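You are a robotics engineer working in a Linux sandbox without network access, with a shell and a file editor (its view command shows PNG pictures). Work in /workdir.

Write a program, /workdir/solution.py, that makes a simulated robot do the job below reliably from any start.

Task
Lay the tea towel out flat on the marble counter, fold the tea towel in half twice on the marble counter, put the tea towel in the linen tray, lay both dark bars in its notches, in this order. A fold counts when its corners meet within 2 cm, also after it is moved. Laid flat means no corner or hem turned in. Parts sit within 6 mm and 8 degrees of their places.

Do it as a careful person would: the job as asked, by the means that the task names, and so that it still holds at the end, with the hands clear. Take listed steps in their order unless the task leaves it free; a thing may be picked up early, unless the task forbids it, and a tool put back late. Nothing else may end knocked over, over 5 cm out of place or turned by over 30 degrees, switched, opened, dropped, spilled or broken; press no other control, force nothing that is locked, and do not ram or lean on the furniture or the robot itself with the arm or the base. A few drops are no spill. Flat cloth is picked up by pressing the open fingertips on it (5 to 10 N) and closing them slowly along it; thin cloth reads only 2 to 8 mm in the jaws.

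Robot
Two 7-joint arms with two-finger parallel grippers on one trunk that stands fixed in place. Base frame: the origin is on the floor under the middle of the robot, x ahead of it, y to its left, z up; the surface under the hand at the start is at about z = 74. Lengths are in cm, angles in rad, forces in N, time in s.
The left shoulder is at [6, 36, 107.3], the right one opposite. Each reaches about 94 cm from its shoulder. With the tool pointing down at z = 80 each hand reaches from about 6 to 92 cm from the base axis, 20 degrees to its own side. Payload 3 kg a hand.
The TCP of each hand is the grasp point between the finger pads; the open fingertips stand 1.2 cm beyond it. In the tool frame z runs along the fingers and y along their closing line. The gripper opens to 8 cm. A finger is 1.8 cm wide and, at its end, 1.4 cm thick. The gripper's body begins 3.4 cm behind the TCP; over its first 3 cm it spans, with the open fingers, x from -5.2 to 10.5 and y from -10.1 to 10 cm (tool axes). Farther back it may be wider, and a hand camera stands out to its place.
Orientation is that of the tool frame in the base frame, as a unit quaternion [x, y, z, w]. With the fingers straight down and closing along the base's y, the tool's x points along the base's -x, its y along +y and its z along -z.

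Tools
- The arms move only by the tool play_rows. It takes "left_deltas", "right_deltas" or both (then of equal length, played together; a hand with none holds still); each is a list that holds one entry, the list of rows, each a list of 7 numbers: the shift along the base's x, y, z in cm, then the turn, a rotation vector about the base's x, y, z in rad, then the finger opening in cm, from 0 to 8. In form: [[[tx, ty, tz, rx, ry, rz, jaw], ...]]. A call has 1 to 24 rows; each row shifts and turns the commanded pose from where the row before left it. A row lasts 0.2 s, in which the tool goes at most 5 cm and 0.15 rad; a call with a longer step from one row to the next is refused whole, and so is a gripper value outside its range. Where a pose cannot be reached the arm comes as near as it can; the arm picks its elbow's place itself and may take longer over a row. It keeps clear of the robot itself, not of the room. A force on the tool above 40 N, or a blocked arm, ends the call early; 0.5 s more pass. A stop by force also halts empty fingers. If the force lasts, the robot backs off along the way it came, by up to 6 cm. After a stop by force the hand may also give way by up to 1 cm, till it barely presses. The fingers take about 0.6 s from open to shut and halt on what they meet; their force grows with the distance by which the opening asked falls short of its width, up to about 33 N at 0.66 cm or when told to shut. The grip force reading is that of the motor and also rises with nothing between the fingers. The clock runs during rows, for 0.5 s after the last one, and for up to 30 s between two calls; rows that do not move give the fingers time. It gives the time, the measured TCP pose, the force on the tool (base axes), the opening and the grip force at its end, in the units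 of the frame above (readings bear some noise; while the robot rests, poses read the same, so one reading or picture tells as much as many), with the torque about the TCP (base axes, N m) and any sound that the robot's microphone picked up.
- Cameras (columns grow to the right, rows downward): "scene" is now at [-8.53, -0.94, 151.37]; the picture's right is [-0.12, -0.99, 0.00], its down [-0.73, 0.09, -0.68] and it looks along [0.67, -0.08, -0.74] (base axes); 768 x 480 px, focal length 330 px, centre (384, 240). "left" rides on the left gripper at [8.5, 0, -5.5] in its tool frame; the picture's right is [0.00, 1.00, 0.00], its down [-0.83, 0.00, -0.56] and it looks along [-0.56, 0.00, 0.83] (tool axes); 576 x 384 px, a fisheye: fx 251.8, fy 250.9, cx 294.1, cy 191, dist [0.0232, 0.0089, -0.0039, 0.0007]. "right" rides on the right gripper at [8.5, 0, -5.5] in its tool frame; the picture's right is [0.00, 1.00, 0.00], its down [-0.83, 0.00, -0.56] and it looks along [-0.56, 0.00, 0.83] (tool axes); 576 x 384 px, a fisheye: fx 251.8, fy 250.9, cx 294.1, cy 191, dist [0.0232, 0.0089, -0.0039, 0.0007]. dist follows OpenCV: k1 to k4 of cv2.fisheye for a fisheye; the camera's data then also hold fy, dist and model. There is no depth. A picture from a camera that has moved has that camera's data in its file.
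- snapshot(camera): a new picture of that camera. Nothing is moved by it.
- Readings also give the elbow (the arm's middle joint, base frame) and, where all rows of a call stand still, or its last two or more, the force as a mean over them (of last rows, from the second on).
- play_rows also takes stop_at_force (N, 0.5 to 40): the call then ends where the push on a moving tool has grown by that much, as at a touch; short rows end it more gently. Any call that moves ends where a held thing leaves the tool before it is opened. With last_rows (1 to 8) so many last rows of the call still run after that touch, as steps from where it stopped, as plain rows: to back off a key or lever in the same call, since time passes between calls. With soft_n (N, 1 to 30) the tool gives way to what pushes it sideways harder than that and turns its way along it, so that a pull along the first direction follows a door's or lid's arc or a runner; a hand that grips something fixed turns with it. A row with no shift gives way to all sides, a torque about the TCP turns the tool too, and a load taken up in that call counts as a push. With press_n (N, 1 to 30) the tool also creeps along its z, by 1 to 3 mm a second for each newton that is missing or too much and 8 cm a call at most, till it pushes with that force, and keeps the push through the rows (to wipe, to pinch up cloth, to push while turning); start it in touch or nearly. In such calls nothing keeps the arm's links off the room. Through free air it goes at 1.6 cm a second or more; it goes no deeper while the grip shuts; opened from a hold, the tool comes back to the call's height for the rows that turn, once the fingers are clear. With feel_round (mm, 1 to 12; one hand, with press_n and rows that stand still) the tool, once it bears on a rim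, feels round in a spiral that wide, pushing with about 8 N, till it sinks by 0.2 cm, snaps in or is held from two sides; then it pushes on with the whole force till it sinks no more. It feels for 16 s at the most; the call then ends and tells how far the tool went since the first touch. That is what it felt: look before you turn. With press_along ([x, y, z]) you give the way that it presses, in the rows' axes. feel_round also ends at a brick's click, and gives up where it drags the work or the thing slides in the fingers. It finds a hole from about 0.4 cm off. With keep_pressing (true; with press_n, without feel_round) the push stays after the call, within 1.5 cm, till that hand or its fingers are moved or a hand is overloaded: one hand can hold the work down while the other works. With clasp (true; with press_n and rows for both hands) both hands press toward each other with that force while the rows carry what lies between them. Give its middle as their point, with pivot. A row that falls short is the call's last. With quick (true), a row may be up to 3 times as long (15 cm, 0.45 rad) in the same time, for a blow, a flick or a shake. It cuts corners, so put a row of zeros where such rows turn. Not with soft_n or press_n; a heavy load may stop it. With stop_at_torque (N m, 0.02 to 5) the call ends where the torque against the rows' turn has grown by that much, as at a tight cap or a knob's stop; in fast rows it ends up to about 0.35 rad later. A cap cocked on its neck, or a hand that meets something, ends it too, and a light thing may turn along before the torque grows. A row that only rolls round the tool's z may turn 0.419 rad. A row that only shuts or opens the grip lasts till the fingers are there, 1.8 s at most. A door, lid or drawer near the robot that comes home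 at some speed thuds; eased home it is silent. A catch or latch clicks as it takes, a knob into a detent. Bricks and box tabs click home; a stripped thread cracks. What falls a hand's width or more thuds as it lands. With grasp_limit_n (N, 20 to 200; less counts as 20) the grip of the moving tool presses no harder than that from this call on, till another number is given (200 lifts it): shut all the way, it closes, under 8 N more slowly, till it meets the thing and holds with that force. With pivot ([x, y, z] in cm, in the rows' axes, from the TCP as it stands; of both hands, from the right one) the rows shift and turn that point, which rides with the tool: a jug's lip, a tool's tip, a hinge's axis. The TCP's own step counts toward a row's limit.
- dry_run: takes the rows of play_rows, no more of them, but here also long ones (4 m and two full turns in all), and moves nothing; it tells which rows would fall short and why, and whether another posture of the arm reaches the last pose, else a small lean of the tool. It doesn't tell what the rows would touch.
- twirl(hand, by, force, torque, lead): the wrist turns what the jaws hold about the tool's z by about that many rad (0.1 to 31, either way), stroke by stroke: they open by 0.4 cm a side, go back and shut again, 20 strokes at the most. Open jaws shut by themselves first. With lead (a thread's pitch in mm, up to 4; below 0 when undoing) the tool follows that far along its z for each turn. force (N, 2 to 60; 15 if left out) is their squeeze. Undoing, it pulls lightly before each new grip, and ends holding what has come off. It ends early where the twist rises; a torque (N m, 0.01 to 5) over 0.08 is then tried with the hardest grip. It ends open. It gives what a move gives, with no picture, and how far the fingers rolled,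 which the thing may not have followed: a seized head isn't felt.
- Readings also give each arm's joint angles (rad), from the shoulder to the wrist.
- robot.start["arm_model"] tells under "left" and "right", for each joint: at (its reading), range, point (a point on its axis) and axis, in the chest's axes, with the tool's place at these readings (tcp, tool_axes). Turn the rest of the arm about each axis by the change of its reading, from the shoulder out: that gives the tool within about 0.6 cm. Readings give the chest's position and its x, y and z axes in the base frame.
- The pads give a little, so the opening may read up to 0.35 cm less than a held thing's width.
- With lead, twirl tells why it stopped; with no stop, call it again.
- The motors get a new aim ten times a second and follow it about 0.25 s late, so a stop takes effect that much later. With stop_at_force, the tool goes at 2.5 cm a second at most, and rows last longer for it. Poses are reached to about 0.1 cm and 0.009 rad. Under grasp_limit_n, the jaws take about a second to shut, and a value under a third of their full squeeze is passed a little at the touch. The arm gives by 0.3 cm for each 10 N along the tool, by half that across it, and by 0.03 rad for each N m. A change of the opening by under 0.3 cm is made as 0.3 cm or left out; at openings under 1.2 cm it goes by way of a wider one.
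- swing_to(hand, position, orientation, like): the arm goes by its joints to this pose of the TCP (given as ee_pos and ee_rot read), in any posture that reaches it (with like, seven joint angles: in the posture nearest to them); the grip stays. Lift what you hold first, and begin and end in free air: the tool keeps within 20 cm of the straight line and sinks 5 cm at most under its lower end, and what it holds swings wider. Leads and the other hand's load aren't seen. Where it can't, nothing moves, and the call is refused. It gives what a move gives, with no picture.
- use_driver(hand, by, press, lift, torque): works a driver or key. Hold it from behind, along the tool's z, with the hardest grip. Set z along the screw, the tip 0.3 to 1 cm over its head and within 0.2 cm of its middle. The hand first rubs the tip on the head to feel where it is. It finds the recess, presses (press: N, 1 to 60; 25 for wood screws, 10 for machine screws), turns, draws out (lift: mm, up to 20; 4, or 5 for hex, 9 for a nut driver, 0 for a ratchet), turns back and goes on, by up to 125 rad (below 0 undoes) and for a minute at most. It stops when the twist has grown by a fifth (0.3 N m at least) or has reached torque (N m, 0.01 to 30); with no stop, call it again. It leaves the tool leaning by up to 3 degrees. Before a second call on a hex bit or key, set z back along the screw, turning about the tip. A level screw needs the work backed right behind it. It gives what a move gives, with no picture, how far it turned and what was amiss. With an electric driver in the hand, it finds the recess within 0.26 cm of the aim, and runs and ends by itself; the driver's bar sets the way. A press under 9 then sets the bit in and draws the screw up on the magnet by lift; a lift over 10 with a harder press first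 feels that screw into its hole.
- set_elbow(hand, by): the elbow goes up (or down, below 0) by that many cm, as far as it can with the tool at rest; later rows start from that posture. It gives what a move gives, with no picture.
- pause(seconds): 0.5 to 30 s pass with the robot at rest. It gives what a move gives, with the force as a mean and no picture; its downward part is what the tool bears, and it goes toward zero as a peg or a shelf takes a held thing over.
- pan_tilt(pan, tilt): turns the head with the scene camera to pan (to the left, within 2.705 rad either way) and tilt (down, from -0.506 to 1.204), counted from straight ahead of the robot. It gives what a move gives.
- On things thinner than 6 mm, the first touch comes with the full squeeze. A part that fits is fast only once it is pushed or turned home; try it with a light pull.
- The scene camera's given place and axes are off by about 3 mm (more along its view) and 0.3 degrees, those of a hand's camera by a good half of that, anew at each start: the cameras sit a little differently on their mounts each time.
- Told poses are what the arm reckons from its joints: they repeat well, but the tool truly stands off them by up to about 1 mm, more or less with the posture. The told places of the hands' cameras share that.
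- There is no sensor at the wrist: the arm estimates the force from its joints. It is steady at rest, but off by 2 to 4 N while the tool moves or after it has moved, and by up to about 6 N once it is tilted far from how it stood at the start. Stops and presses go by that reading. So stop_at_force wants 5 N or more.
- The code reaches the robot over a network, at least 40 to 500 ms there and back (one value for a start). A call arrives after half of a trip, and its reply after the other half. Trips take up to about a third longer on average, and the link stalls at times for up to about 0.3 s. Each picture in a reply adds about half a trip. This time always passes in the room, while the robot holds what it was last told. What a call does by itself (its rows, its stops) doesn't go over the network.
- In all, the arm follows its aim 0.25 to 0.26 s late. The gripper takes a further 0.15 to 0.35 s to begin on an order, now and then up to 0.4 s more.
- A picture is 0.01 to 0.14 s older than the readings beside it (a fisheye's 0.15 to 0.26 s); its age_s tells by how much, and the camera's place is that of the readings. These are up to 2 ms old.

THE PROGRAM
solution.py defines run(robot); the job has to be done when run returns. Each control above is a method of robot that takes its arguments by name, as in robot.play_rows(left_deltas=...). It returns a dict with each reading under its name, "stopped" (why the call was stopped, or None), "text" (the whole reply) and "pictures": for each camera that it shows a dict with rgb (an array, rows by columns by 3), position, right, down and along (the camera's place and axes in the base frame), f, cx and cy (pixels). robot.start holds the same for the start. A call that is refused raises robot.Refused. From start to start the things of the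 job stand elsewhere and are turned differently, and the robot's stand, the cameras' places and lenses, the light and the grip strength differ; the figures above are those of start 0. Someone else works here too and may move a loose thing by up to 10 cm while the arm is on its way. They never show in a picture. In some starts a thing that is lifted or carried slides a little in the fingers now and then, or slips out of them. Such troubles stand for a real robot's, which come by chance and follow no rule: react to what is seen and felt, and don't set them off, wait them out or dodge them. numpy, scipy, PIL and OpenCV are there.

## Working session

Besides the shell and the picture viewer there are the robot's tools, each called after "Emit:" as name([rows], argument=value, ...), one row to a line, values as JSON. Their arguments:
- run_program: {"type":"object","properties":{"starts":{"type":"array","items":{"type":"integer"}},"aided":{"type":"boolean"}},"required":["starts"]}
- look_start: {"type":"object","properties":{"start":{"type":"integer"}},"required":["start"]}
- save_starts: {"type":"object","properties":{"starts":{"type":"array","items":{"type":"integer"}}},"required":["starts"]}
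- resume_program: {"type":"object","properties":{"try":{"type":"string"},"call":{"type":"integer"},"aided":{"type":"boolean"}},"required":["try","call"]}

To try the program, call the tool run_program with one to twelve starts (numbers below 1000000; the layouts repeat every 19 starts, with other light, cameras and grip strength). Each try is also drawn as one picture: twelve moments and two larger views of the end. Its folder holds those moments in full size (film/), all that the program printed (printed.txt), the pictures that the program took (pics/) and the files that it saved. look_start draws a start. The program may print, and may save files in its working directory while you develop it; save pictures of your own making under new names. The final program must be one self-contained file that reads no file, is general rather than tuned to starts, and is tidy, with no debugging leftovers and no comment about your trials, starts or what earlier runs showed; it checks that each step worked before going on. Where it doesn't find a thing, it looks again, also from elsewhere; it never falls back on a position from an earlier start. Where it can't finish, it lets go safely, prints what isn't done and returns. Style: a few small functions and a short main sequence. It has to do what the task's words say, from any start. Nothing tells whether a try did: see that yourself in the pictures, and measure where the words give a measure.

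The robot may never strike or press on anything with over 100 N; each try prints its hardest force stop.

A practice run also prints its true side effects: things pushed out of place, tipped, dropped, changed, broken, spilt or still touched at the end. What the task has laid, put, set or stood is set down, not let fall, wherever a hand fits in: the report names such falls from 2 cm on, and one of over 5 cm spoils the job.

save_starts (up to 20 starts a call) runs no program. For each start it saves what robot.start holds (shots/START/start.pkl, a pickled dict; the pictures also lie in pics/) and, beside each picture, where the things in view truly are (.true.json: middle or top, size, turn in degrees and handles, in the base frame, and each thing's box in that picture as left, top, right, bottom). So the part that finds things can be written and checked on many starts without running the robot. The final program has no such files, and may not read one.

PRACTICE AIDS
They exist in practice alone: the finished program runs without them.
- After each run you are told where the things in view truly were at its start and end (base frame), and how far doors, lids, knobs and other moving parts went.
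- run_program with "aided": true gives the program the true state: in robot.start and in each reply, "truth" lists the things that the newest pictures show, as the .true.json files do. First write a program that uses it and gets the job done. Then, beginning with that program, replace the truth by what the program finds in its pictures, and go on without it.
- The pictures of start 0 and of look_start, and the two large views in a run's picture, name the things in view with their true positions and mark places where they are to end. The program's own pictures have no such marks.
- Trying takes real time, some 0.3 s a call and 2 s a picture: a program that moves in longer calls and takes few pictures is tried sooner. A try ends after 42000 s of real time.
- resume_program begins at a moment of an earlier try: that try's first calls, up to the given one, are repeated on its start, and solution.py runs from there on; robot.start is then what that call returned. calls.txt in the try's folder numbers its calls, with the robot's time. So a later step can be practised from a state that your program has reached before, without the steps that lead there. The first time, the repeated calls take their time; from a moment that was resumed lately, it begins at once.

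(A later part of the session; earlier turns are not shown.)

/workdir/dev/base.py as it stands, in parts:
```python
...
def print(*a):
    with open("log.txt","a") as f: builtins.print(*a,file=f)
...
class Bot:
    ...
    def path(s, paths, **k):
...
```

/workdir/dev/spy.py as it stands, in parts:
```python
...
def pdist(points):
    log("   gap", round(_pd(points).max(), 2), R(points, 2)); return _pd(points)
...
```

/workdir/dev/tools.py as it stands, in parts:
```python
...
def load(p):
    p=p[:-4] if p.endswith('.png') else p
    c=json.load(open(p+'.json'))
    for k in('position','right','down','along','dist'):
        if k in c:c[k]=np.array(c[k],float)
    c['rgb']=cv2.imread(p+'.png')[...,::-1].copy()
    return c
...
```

```bash
cd /workdir && cat > dev/reg2.py <<'E'
import sys,glob,re,os,numpy as np
from scipy.spatial.distance import pdist
rows=[];names=[];again=[]
for d in sorted(glob.glob('runs/0[89]*_start*')):
    if not os.path.exists(d+'/log.txt'): continue
    G=None;k=0;face=''
    for l in open(d+'/log.txt'):
        w=l.split()
        if l.startswith('   flat'): face=''.join(w[2:]);k=0;G=None
        if l.startswith('   gap'):
            G0=G; G=np.array(eval(w[2]));k+=1
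            if k==2 and len(G)==5: again.append((d[5:],(G0-G0[0]).round(1).tolist(),(G-G[0]).round(1).tolist(),round(pdist(SW0).max(),2),round(pdist(SW).max(),2)))
            SW0=SW
        if l.startswith('   peek'):
            P=np.array(eval(w[2]))
            if w[1]=='swing': SW=P
            if w[1]=='tray' and G is not None and len(G)==5 and pdist(P).max()<3.2:
                T=np.c_[-P[:,1],P[:,0],P[:,2]]; T-=T[0]
                rows.append((G-G[0],T,SW-SW[0],face,k)); names.append(d[5:])
print(len(rows))
for n,(G,T,S,f,k) in sorted(zip(names,rows),key=lambda r:r[1][0][2,1]):
    D=pdist(T); pair=['fr-nr','fr-nl','fr-fl','nr-nl','nr-fl','nl-fl'][D.argmax()]
    print(n.replace('_start','.'),f,k,'gap %.1f'%pdist(G).max(),'m%+.1f top %+.1f %+.1f m%+.1f out %+.1f %+.1f'%(G[1,0],*G[2],G[3,0],*G[4]),'| nr %+.1f %+.1f nl %+.1f %+.1f fl %+.1f %+.1f %+.1f'%(*T[1,:2],*T[2,:2],*T[3]),'%.2f'%D.max(),pair)
import pickle; pickle.dump((names,rows),open('/tmp/reg.pkl','wb'))
for a in again: print(*a)
E
python dev/reg2.py
```

```text
73
099.1083 (1,0) 1 gap 1.9 m+0.5 top +0.3 -1.3 m+0.4 out +0.1 -1.8 | nr -0.1 +0.0 nl +1.0 -1.5 fl +0.7 -0.5 +1.1 1.86 nr-nl
084.374 (1,1) 1 gap 1.0 m+0.1 top +0.0 -0.9 m-0.3 out +0.1 -0.9 | nr +0.3 -0.3 nl +1.1 -0.8 fl +0.8 -0.7 +1.1 1.58 fr-nl
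084.374 (1,1) 1 gap 1.0 m+0.1 top +0.0 -0.9 m-0.3 out +0.1 -0.9 | nr +0.3 -0.3 nl +1.0 -0.7 fl +0.8 -0.7 +1.1 1.53 fr-fl
086.446 (1,1) 1 gap 1.5 m+0.1 top -0.8 -0.9 m+0.7 out -0.3 -0.7 | nr +0.0 -0.4 nl +0.1 +0.1 fl +0.1 -0.4 +1.5 1.56 fr-fl
084.366 (1,0) 1 gap 1.3 m+0.5 top -0.0 -0.9 m+0.3 out -0.1 -1.1 | nr +0.1 +0.0 nl +0.8 -0.7 fl +0.7 +0.0 +1.1 1.30 fr-fl
084.366 (1,0) 1 gap 1.3 m+0.5 top -0.0 -0.9 m+0.3 out -0.1 -1.1 | nr +0.1 +0.0 nl +0.8 -0.7 fl +0.7 +0.0 +1.0 1.22 fr-fl
084.376 (1,0) 1 gap 1.3 m+0.2 top -0.2 -0.8 m+0.2 out +0.1 -1.3 | nr +0.0 +0.0 nl +0.0 -0.7 fl +0.1 +0.2 +1.1 1.14 fr-nl
084.376 (1,0) 1 gap 1.3 m+0.2 top -0.2 -0.8 m+0.2 out +0.1 -1.3 | nr +0.0 -0.1 nl +0.0 -0.7 fl +0.1 +0.2 +1.1 1.12 fr-fl
099.1096 (1,0) 1 gap 1.5 m+0.2 top +0.1 -0.7 m+0.2 out +0.3 -1.4 | nr +0.1 +0.1 nl +0.8 -1.5 fl +0.3 +0.0 +1.1 1.84 fr-nl
083.359 (1,0) 1 gap 1.3 m+0.1 top -0.4 -0.7 m+0.4 out -0.1 -1.3 | nr +0.1 +0.1 nl +0.4 -0.8 fl +0.3 +0.2 +1.0 1.14 fr-nl
083.344 (1,1) 1 gap 1.5 m-0.7 top -1.4 -0.6 m+0.1 out -0.9 -0.5 | nr +0.1 -0.1 nl +0.0 +0.3 fl +0.1 +0.2 +1.1 1.12 fr-fl
083.346 (1,0) 1 gap 1.3 m-0.1 top -0.4 -0.6 m+0.2 out +0.1 -1.3 | nr +0.0 +0.3 nl +0.6 -0.7 fl +0.1 +0.8 +0.9 1.63 nl-fl
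083.347 (1,0) 1 gap 0.7 m+0.1 top -0.1 -0.6 m-0.1 out +0.1 -0.7 | nr +0.1 +0.0 nl +0.2 -0.5 fl +0.4 +0.2 +1.1 1.19 fr-fl
084.370 (1,0) 1 gap 1.1 m+0.1 top -0.6 -0.5 m+0.5 out -0.1 -0.9 | nr +0.1 +0.3 nl +0.0 -0.3 fl +0.1 +0.7 +1.2 1.39 fr-fl
084.370 (1,0) 1 gap 1.1 m+0.1 top -0.6 -0.5 m+0.5 out -0.1 -0.9 | nr +0.1 +0.3 nl +0.0 -0.2 fl +0.1 +0.7 +1.0 1.22 fr-fl
083.354 (1,0) 1 gap 1.8 m+0.5 top +0.2 -0.5 m+0.3 out +0.4 -1.7 | nr +0.4 -0.2 nl +1.4 -1.6 fl +0.9 +0.1 +1.5 2.20 nl-fl
088.494 (1,0) 1 gap 0.9 m+0.8 top +0.2 -0.5 m+0.5 out +0.1 -0.5 | nr +0.2 -0.3 nl +0.7 -0.5 fl +0.6 +0.0 +0.8 1.00 fr-fl
088.510 (1,0) 1 gap 1.2 m+0.8 top -0.2 -0.4 m+0.8 out +0.2 -1.1 | nr +0.1 +0.2 nl +1.0 -0.7 fl +0.5 +0.6 +0.7 1.66 nl-fl
083.357 (1,0) 1 gap 1.2 m-0.7 top -0.6 -0.4 m-0.2 out -0.3 -1.1 | nr +0.0 +0.2 nl +0.3 +0.1 fl -0.5 +1.6 +0.8 1.86 fr-fl
086.438 (1,0) 1 gap 1.1 m+0.0 top -0.1 -0.4 m-0.4 out +0.1 -1.1 | nr +0.0 +0.1 nl +0.5 -0.6 fl +0.0 +0.7 +1.2 1.52 nl-fl
099.1098 (1,0) 1 gap 1.1 m+0.1 top +0.1 -0.4 m-0.1 out +0.1 -1.1 | nr -0.1 +0.0 nl +0.2 -0.8 fl -0.1 +0.2 +1.0 1.45 nl-fl
084.371 (1,1) 1 gap 0.8 m-0.2 top -0.7 -0.3 m+0.1 out -0.5 -0.5 | nr +0.2 -0.2 nl +0.2 +0.5 fl +0.4 +0.2 +1.1 1.19 fr-fl
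084.371 (1,1) 1 gap 0.8 m-0.2 top -0.7 -0.3 m+0.1 out -0.5 -0.5 | nr +0.2 -0.2 nl +0.2 +0.5 fl +0.5 +0.3 +1.0 1.16 fr-fl
088.503 (1,0) 1 gap 0.7 m-0.3 top -0.6 -0.3 m+0.1 out -0.1 -0.3 | nr +0.2 +0.2 nl +0.2 +0.3 fl +0.3 +0.7 +1.0 1.26 fr-fl
083.351 (1,1) 1 gap 0.9 m+0.5 top -0.0 -0.3 m+0.4 out -0.3 -0.5 | nr -0.2 -0.6 nl +0.0 -0.2 fl +0.0 -0.6 +1.3 1.43 fr-fl
084.364 (1,0) 1 gap 1.2 m+0.5 top +0.1 -0.3 m+0.2 out +0.5 -1.1 | nr -0.2 -0.3 nl +0.6 -0.7 fl +0.1 +0.6 +0.8 1.42 nl-fl
084.364 (1,0) 1 gap 1.2 m+0.5 top +0.1 -0.3 m+0.2 out +0.5 -1.1 | nr -0.2 -0.2 nl +0.6 -0.7 fl +0.1 +0.6 +0.8 1.42 nl-fl
086.412 (1,0) 1 gap 1.2 m-0.4 top -0.2 -0.3 m-0.2 out +0.1 -1.1 | nr +0.2 +0.1 nl +0.3 -0.8 fl +0.3 +0.5 +1.2 1.39 nl-fl
083.345 (1,1) 1 gap 1.2 m+0.9 top -0.2 -0.3 m+1.0 out -0.1 -0.7 | nr +0.2 -0.2 nl +1.1 +1.9 fl +1.1 +0.9 +0.9 2.34 nr-nl
083.343 (1,0) 1 gap 0.5 m-0.2 top -0.4 -0.2 m-0.2 out -0.2 -0.5 | nr +0.2 +0.1 nl +0.2 -0.4 fl +0.3 +0.3 +1.5 1.56 fr-fl
088.502 (1,0) 1 gap 1.5 m+1.4 top +0.3 -0.2 m+0.7 out +0.1 -0.7 | nr +0.0 +0.0 nl +0.0 -0.3 fl +0.1 +0.3 +1.2 1.24 fr-fl
099.1089 (1,0) 1 gap 1.4 m+1.0 top +0.5 -0.2 m+0.8 out +0.6 -1.2 | nr +0.0 +0.0 nl +0.8 -1.0 fl +0.5 +0.4 +1.0 1.49 nl-fl
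082.338 (1,1) 1 gap 1.1 m-0.6 top -0.2 -0.2 m-0.4 out +0.3 -0.7 | nr +0.1 +0.0 nl +0.0 +1.9 fl +0.2 +0.9 +1.2 1.93 nr-nl
086.427 (1,0) 1 gap 0.4 m-0.2 top -0.3 -0.2 m-0.1 out -0.1 -0.3 | nr +0.1 +0.2 nl -0.1 +0.2 fl +0.0 +0.5 +1.1 1.21 fr-fl
088.507 (1,0) 2 gap 1.1 m+0.6 top +0.8 -0.1 m+0.1 out -0.1 -0.7 | nr +0.0 +0.1 nl +1.3 -0.6 fl +1.0 +0.3 +1.2 1.59 fr-fl
088.505 (1,1) 1 gap 0.6 m-0.6 top -0.3 -0.1 m-0.4 out -0.4 -0.3 | nr +0.3 -0.3 nl +0.8 +0.3 fl +0.8 +0.1 +1.2 1.45 fr-fl
082.334 (1,0) 1 gap 1.0 m+0.7 top -0.1 -0.1 m+0.9 out -0.1 -0.3 | nr +0.1 -0.2 nl -0.1 +0.4 fl -0.1 +0.6 +1.1 1.26 fr-fl
082.324 (1,0) 1 gap 0.8 m+0.6 top +0.3 -0.1 m+0.3 out +0.3 -0.7 | nr +0.2 -0.2 nl +0.2 -0.2 fl +0.3 +0.6 +1.5 1.64 fr-fl
086.408 (1,0) 1 gap 1.1 m+0.9 top -0.2 -0.1 m+1.0 out +0.1 -0.7 | nr +0.0 -0.1 nl +0.3 -0.3 fl +0.3 +0.8 +1.4 1.64 fr-fl
083.348 (1,0) 1 gap 1.1 m+0.1 top +0.2 +0.0 m-0.3 out +0.3 -0.9 | nr -0.2 +0.5 nl +0.2 -0.2 fl +0.3 +0.6 +1.3 1.46 fr-fl
086.482 (0,0) 1 gap 0.8 m+0.4 top +0.1 +0.1 m+0.1 out +0.1 -0.7 | nr -0.1 -0.3 nl +0.5 -0.1 fl +0.4 -0.3 +2.2 2.26 fr-fl
088.514 (0,0) 1 gap 1.2 m-1.1 top -1.1 +0.1 m-0.1 out -0.5 -0.7 | nr +1.5 -0.9 nl -0.3 +1.6 fl -0.1 +0.9 +1.3 3.08 nr-nl
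086.425 (1,0) 1 gap 1.1 m+0.5 top +0.1 +0.1 m+0.1 out -0.1 -0.9 | nr -0.2 +0.0 nl +0.3 -1.0 fl -0.3 +0.2 +1.6 1.95 nr-nl
086.400 (1,0) 1 gap 0.4 m+0.2 top -0.0 +0.1 m-0.0 out -0.1 -0.1 | nr +0.2 +0.2 nl +0.0 +0.0 fl +0.7 +0.9 +1.9 2.22 fr-fl
084.361 (1,0) 2 gap 1.1 m+1.0 top +0.9 +0.1 m+0.3 out +0.1 -0.7 | nr +0.0 +0.0 nl +1.0 -0.2 fl +0.9 +0.6 +1.4 1.77 fr-fl
084.361 (1,0) 2 gap 1.1 m+1.0 top +0.9 +0.1 m+0.3 out +0.1 -0.7 | nr -0.1 +0.1 nl +1.0 -0.3 fl +0.8 +0.6 +1.3 1.64 fr-fl
086.444 (1,0) 1 gap 0.6 m-0.4 top -0.4 +0.2 m-0.1 out +0.1 +0.3 | nr -0.2 +0.0 nl -0.2 +0.1 fl -0.2 +0.7 +1.2 1.40 fr-fl
099.1099 (1,0) 1 gap 1.1 m+0.2 top +0.4 +0.2 m-0.0 out +0.2 -0.8 | nr +0.0 -0.1 nl +1.0 -0.8 fl +0.6 +0.8 +1.2 1.70 nl-fl
099.1085 (1,0) 1 gap 0.4 m+0.4 top +0.2 +0.2 m+0.3 out +0.4 -0.1 | nr +0.2 +0.1 nl +0.1 -0.3 fl +0.4 +0.4 +1.5 1.60 fr-fl
082.328 (1,0) 1 gap 0.7 m+0.5 top +0.2 +0.2 m+0.1 out +0.1 -0.5 | nr -0.1 -0.1 nl +0.8 -0.4 fl +0.6 +0.7 +1.1 1.44 fr-fl
099.1088 (1,0) 1 gap 1.3 m+0.9 top +0.8 +0.3 m+0.3 out +1.0 -0.9 | nr -0.1 +0.4 nl +0.7 -0.7 fl +0.2 +1.0 +1.0 1.94 nl-fl
086.406 (1,1) 1 gap 0.7 m+0.5 top -0.1 +0.3 m+0.3 out -0.1 -0.1 | nr -1.5 -1.4 nl -0.5 +0.3 fl -1.2 -0.7 +2.2 2.60 fr-fl
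088.520 (1,0) 1 gap 1.5 m-0.4 top +0.1 +0.3 m-0.8 out +0.1 -0.9 | nr -0.1 +0.1 nl +0.4 -0.4 fl +0.2 +0.7 +1.3 1.49 fr-fl
084.393 (1,0) 2 gap 1.1 m+0.5 top +0.6 +0.3 m-0.2 out +0.3 -0.7 | nr -0.1 +0.1 nl +0.9 -0.3 fl +0.4 +0.9 +1.3 1.63 fr-fl
084.393 (1,0) 2 gap 1.1 m+0.5 top +0.6 +0.3 m-0.2 out +0.3 -0.7 | nr -0.1 +0.1 nl +1.0 -0.3 fl +0.5 +1.0 +1.3 1.71 fr-fl
083.342 (1,0) 1 gap 1.7 m+1.2 top +1.0 +0.3 m+0.3 out +0.3 -1.3 | nr -0.1 +0.1 nl +1.5 -0.9 fl +0.5 +0.8 +1.3 2.26 nl-fl
099.1087 (1,0) 1 gap 1.2 m+1.0 top +0.6 +0.3 m+0.5 out +0.4 -0.8 | nr +0.1 +0.0 nl +0.9 -0.9 fl +0.7 +0.7 +1.2 1.66 nl-fl
099.1101 (1,1) 1 gap 1.4 m-1.2 top -0.8 +0.4 m+0.2 out -0.4 +0.1 | nr +1.5 -0.5 nl -0.1 +0.9 fl -0.2 +0.5 +1.0 2.21 nr-nl
082.330 (1,1) 1 gap 1.1 m-0.5 top -0.4 +0.4 m-0.1 out -0.1 -0.7 | nr -0.3 -0.4 nl +0.1 +1.8 fl +0.1 +0.7 +1.5 2.24 nr-nl
088.539 (1,0) 1 gap 1.2 m+0.2 top +0.3 +0.4 m-0.2 out +0.3 -0.7 | nr -0.2 -0.2 nl -0.2 -0.6 fl -0.8 +0.5 +0.9 1.44 nl-fl
082.326 (1,0) 1 gap 0.9 m+0.9 top +0.6 +0.4 m+0.2 out +0.3 -0.3 | nr +0.1 +0.1 nl +0.0 +0.3 fl +0.2 +1.0 +1.6 1.90 fr-fl
086.419 (1,0) 1 gap 1.0 m+1.0 top +0.5 +0.4 m+0.1 out +0.2 -0.5 | nr -0.4 +0.1 nl +0.1 -0.5 fl +0.1 +0.4 +1.1 1.17 fr-fl
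082.339 (1,0) 1 gap 1.0 m+0.4 top -0.2 +0.4 m-0.0 out +0.1 -0.5 | nr -0.2 -0.2 nl +0.0 +0.5 fl -0.2 +0.8 +1.0 1.30 fr-fl
082.336 (1,0) 1 gap 1.2 m-0.3 top -0.1 +0.5 m-0.9 out -0.1 -0.3 | nr +0.4 +0.0 nl -0.1 +0.1 fl -0.4 +0.9 +1.5 1.79 fr-fl
084.362 (1,1) 1 gap 1.0 m-1.0 top -0.7 +0.6 m-0.5 out -0.3 -0.3 | nr +0.6 -0.7 nl +0.1 +0.7 fl +0.1 +0.2 +1.3 1.85 nr-nl
084.362 (1,1) 1 gap 1.0 m-1.0 top -0.7 +0.6 m-0.5 out -0.3 -0.3 | nr +0.6 -0.7 nl +0.1 +0.7 fl +0.1 +0.2 +1.3 1.85 nr-nl
099.1091 (1,0) 1 gap 0.8 m-0.4 top +0.0 +0.7 m+0.0 out +0.1 -0.0 | nr +0.2 +0.2 nl +0.0 +0.3 fl +0.2 +1.2 +1.3 1.78 fr-fl
082.341 (1,1) 1 gap 1.5 m-0.8 top -0.7 +0.8 m-0.7 out -0.5 -0.7 | nr -0.2 -0.2 nl -0.5 +1.2 fl -0.3 +0.8 +1.1 1.48 fr-nl
084.375 (1,0) 1 gap 1.4 m-0.7 top -0.1 +0.8 m-0.8 out -0.3 -0.5 | nr +0.1 -0.1 nl -0.1 +0.5 fl +0.2 +1.1 +1.4 1.79 fr-fl
084.375 (1,0) 1 gap 1.4 m-0.7 top -0.1 +0.8 m-0.8 out -0.3 -0.5 | nr +0.1 +0.0 nl -0.1 +0.5 fl +0.2 +1.1 +1.3 1.71 fr-fl
099.1100 (1,0) 1 gap 1.8 m+0.2 top +0.5 +0.8 m-0.3 out +0.3 -0.8 | nr -0.2 +0.3 nl +0.5 -0.6 fl +0.2 +0.8 +1.2 1.75 nl-fl
084.367 (1,0) 1 gap 1.5 m+0.5 top +0.2 +1.1 m+0.1 out -0.1 -0.4 | nr +0.4 -0.4 nl -0.2 +0.1 fl +0.1 +0.9 +1.8 2.01 fr-fl
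084.367 (1,0) 1 gap 1.5 m+0.5 top +0.2 +1.1 m+0.1 out -0.1 -0.4 | nr +0.4 -0.3 nl -0.1 +0.2 fl +0.1 +0.8 +1.7 1.88 fr-fl
084_start361 [[0.0, 0.0], [1.0, 0.0], [0.3, -1.4], [0.4, -1.4], [0.1, -1.7]] [[0.0, 0.0], [1.0, 0.0], [0.9, 0.1], [0.3, 0.1], [0.1, -0.7]] 1.78 1.47
084_start367 [[0.0, 0.0], [0.5, 0.0], [0.5, 1.5], [-0.3, 1.5], [0.3, -0.7]] [[0.0, 0.0], [0.5, 0.0], [0.7, 0.5], [0.1, 0.5], [0.6, -1.9]] 2.68 3.0
084_start393 [[0.0, 0.0], [0.5, 0.0], [0.4, -1.4], [-0.0, -1.4], [0.3, -1.7]] [[0.0, 0.0], [0.5, 0.0], [0.6, 0.3], [-0.2, 0.3], [0.3, -0.7]] 1.71 1.7
088_start501 [[0.0, 0.0], [0.1, 0.0], [-0.0, -2.0], [-0.1, -2.0], [-0.1, -3.2]] [[0.0, 0.0], [0.1, 0.0], [0.3, -0.1], [-0.2, -0.1], [0.1, -2.3]] 3.22 2.77
088_start501 [[0.0, 0.0], [-0.7, 0.0], [-0.7, -1.7], [-0.2, -1.7], [-0.6, -3.1]] [[0.0, 0.0], [-0.7, 0.0], [-0.6, 0.1], [-0.2, 0.1], [-0.3, -2.1]] 3.77 3.12
088_start501 [[0.0, 0.0], [-0.7, 0.0], [-0.8, -1.6], [0.0, -1.6], [-0.5, -2.9]] [[0.0, 0.0], [-0.7, 0.0], [-0.4, 0.3], [-0.3, 0.3], [-0.5, -1.7]] 3.86 2.86
088_start507 [[0.0, 0.0], [0.6, 0.0], [0.4, -1.5], [-0.1, -1.5], [0.1, -1.9]] [[0.0, 0.0], [0.6, 0.0], [0.8, -0.1], [0.1, -0.1], [-0.1, -0.7]] 2.1 1.47
088_start509 [[0.0, 0.0], [-0.7, 0.0], [-0.8, -1.8], [-0.2, -1.8], [-0.6, -1.5]] [[0.0, 0.0], [-0.7, 0.0], [-0.1, -0.2], [-0.7, -0.2], [-0.4, -0.3]] 1.97 3.33
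089_start309 [[0.0, 0.0], [0.9, 0.0], [0.7, -1.3], [0.4, -1.3], [0.6, -1.7]] [[0.0, 0.0], [0.9, 0.0], [0.5, 0.3], [0.4, 0.3], [0.6, -0.5]] 2.1 1.29
```

```bash
cd /workdir && cat > dev/reg3.py <<'E'
import pickle,numpy as np,io,contextlib
from scipy.spatial.distance import pdist
from scipy.stats import norm
names,rows=pickle.load(open('/tmp/reg.pkl','rb'))
U={n:r for n,r in zip(names,rows)}
A=[r[1] for n,r in U.items() if r[3]=='(1,0)' and n[:3]!='099']; A9=[r[1] for n,r in U.items() if r[3]=='(1,0)' and n[:3]=='099']; B=[r[1] for r in U.values() if r[3]!='(1,0)']
F=[]
for f in ('m98','m100'):
    g={}
    with contextlib.redirect_stdout(io.StringIO()): exec(open(f'dev/{f}.py').read(),g)
    for s,(c,_,_) in g['D'].items():
        if s in (598,600,603,590,592): continue
        P=np.array(c)[[2,1,0,3]]; T=np.c_[-P[:,1],P[:,0],P[:,2]]; F.append(T-T[0]); print(s,(T-T[0])[1:].round(1).tolist())
for name,S in (('dev',A),('099',A9),('final',F),('other face',B)):
    print(name,len(S),np.mean(S,0).round(2).tolist(),np.std(S,0).round(2).tolist())
    for dx in (0,-.2,-.4):
        out=[]
        for dy in (.2,0,-.2,-.4,-.6):
            d=np.array([pdist(T+np.array([[0,0,0]]*2+[[dx,dy,0]]*2)).max() for T in S])
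            out.append('%.2f/%.3f'%(d.mean(),norm.cdf((d-2)/.15).mean()))
        print('  dx',dx,*out)
E
python dev/reg3.py
```

```text
583 [[0.2, 0.4, 0.5], [0.8, -0.7, 0.4], [0.5, 0.2, 0.7]]
584 [[0.3, 0.2, 0.1], [-0.1, 0.1, 0.2], [-0.5, 1.5, 1.3]]
585 [[0.0, -0.1, 0.2], [0.5, -1.1, 0.6], [-0.1, 0.5, 1.1]]
586 [[0.0, 0.0, 0.2], [0.9, -1.0, 0.8], [0.4, 0.6, 1.2]]
587 [[0.1, 0.1, 0.2], [0.5, -0.9, 0.3], [0.1, 0.4, 1.4]]
588 [[0.1, -0.1, 0.2], [0.4, -0.6, 0.9], [0.4, 0.0, 1.1]]
589 [[0.0, 0.4, 0.6], [0.6, -0.4, 0.5], [0.3, 1.1, 1.0]]
591 [[0.6, -0.1, 0.2], [0.6, -0.4, 0.8], [0.4, 1.2, 1.1]]
593 [[0.0, -0.2, 0.2], [0.7, -1.0, 0.8], [0.5, 0.5, 1.1]]
596 [[-0.4, 0.0, 0.1], [0.2, -1.0, 0.4], [0.0, 0.2, 1.1]]
594 [[0.0, 0.0, 0.2], [0.5, -0.9, 0.1], [0.2, 0.2, 0.9]]
595 [[0.2, 0.0, 0.2], [0.0, 0.0, 0.3], [0.1, 0.8, 1.1]]
597 [[0.0, 0.1, 0.2], [-0.3, -0.3, 0.8], [-0.2, 0.4, 1.0]]
599 [[0.0, 0.1, 0.1], [0.5, -1.0, 0.0], [0.2, 0.0, 0.5]]
601 [[0.0, 0.2, 0.2], [0.4, -0.4, 0.7], [0.5, 0.8, 1.5]]
602 [[0.1, -0.3, 0.5], [0.6, -1.1, 0.7], [0.1, -0.3, 0.9]]
604 [[0.5, 0.0, 0.1], [0.7, -1.1, 0.3], [0.3, 0.0, 0.7]]
605 [[-0.5, 0.3, 0.0], [-0.6, 0.0, 0.4], [-1.2, 1.5, 1.0]]
606 [[-0.2, 0.1, 0.4], [0.2, -0.6, 0.2], [0.1, 0.4, 1.4]]
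dev 37 [[0.0, 0.0, 0.0], [0.03, 0.03, 0.22], [0.36, -0.33, 0.61], [0.22, 0.59, 1.2]] [[0.0, 0.0, 0.0], [0.18, 0.18, 0.15], [0.46, 0.46, 0.3], [0.38, 0.33, 0.27]]
  dx 0 1.60/0.142 1.53/0.108 1.50/0.100 1.51/0.101 1.56/0.107
  dx -0.2 1.58/0.144 1.52/0.108 1.48/0.094 1.49/0.095 1.53/0.096
  dx -0.4 1.59/0.156 1.53/0.120 1.49/0.099 1.50/0.094 1.54/0.094
099 10 [[0.0, 0.0, 0.0], [0.01, 0.1, 0.36], [0.6, -0.78, 0.52], [0.37, 0.5, 1.16]] [[0.0, 0.0, 0.0], [0.13, 0.15, 0.27], [0.36, 0.5, 0.32], [0.25, 0.48, 0.15]]
  dx 0 1.69/0.079 1.71/0.083 1.73/0.153 1.78/0.233 1.86/0.316
  dx -0.2 1.67/0.073 1.68/0.060 1.70/0.108 1.74/0.197 1.81/0.268
  dx -0.4 1.66/0.075 1.67/0.054 1.69/0.080 1.72/0.167 1.78/0.242
final 19 [[0.0, 0.0, 0.0], [0.05, 0.06, 0.23], [0.37, -0.65, 0.48], [0.11, 0.53, 1.06]] [[0.0, 0.0, 0.0], [0.25, 0.18, 0.15], [0.38, 0.39, 0.27], [0.4, 0.5, 0.25]]
  dx 0 1.56/0.125 1.54/0.091 1.56/0.055 1.61/0.043 1.70/0.105
  dx -0.2 1.56/0.122 1.53/0.102 1.55/0.076 1.59/0.052 1.67/0.081
  dx -0.4 1.57/0.126 1.54/0.110 1.55/0.093 1.60/0.073 1.67/0.083
other face 15 [[0.0, 0.0, 0.0], [0.17, -0.43, 0.35], [0.17, 0.7, 0.91], [0.16, 0.19, 1.33]] [[0.0, 0.0, 0.0], [0.69, 0.34, 0.34], [0.47, 0.79, 0.42], [0.53, 0.58, 0.38]]
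  dx 0 1.95/0.483 1.88/0.419 1.82/0.349 1.79/0.282 1.77/0.261
  dx -0.2 1.96/0.496 1.89/0.431 1.84/0.352 1.80/0.290 1.79/0.276
  dx -0.4 1.99/0.514 1.92/0.449 1.87/0.357 1.84/0.294 1.83/0.287
```

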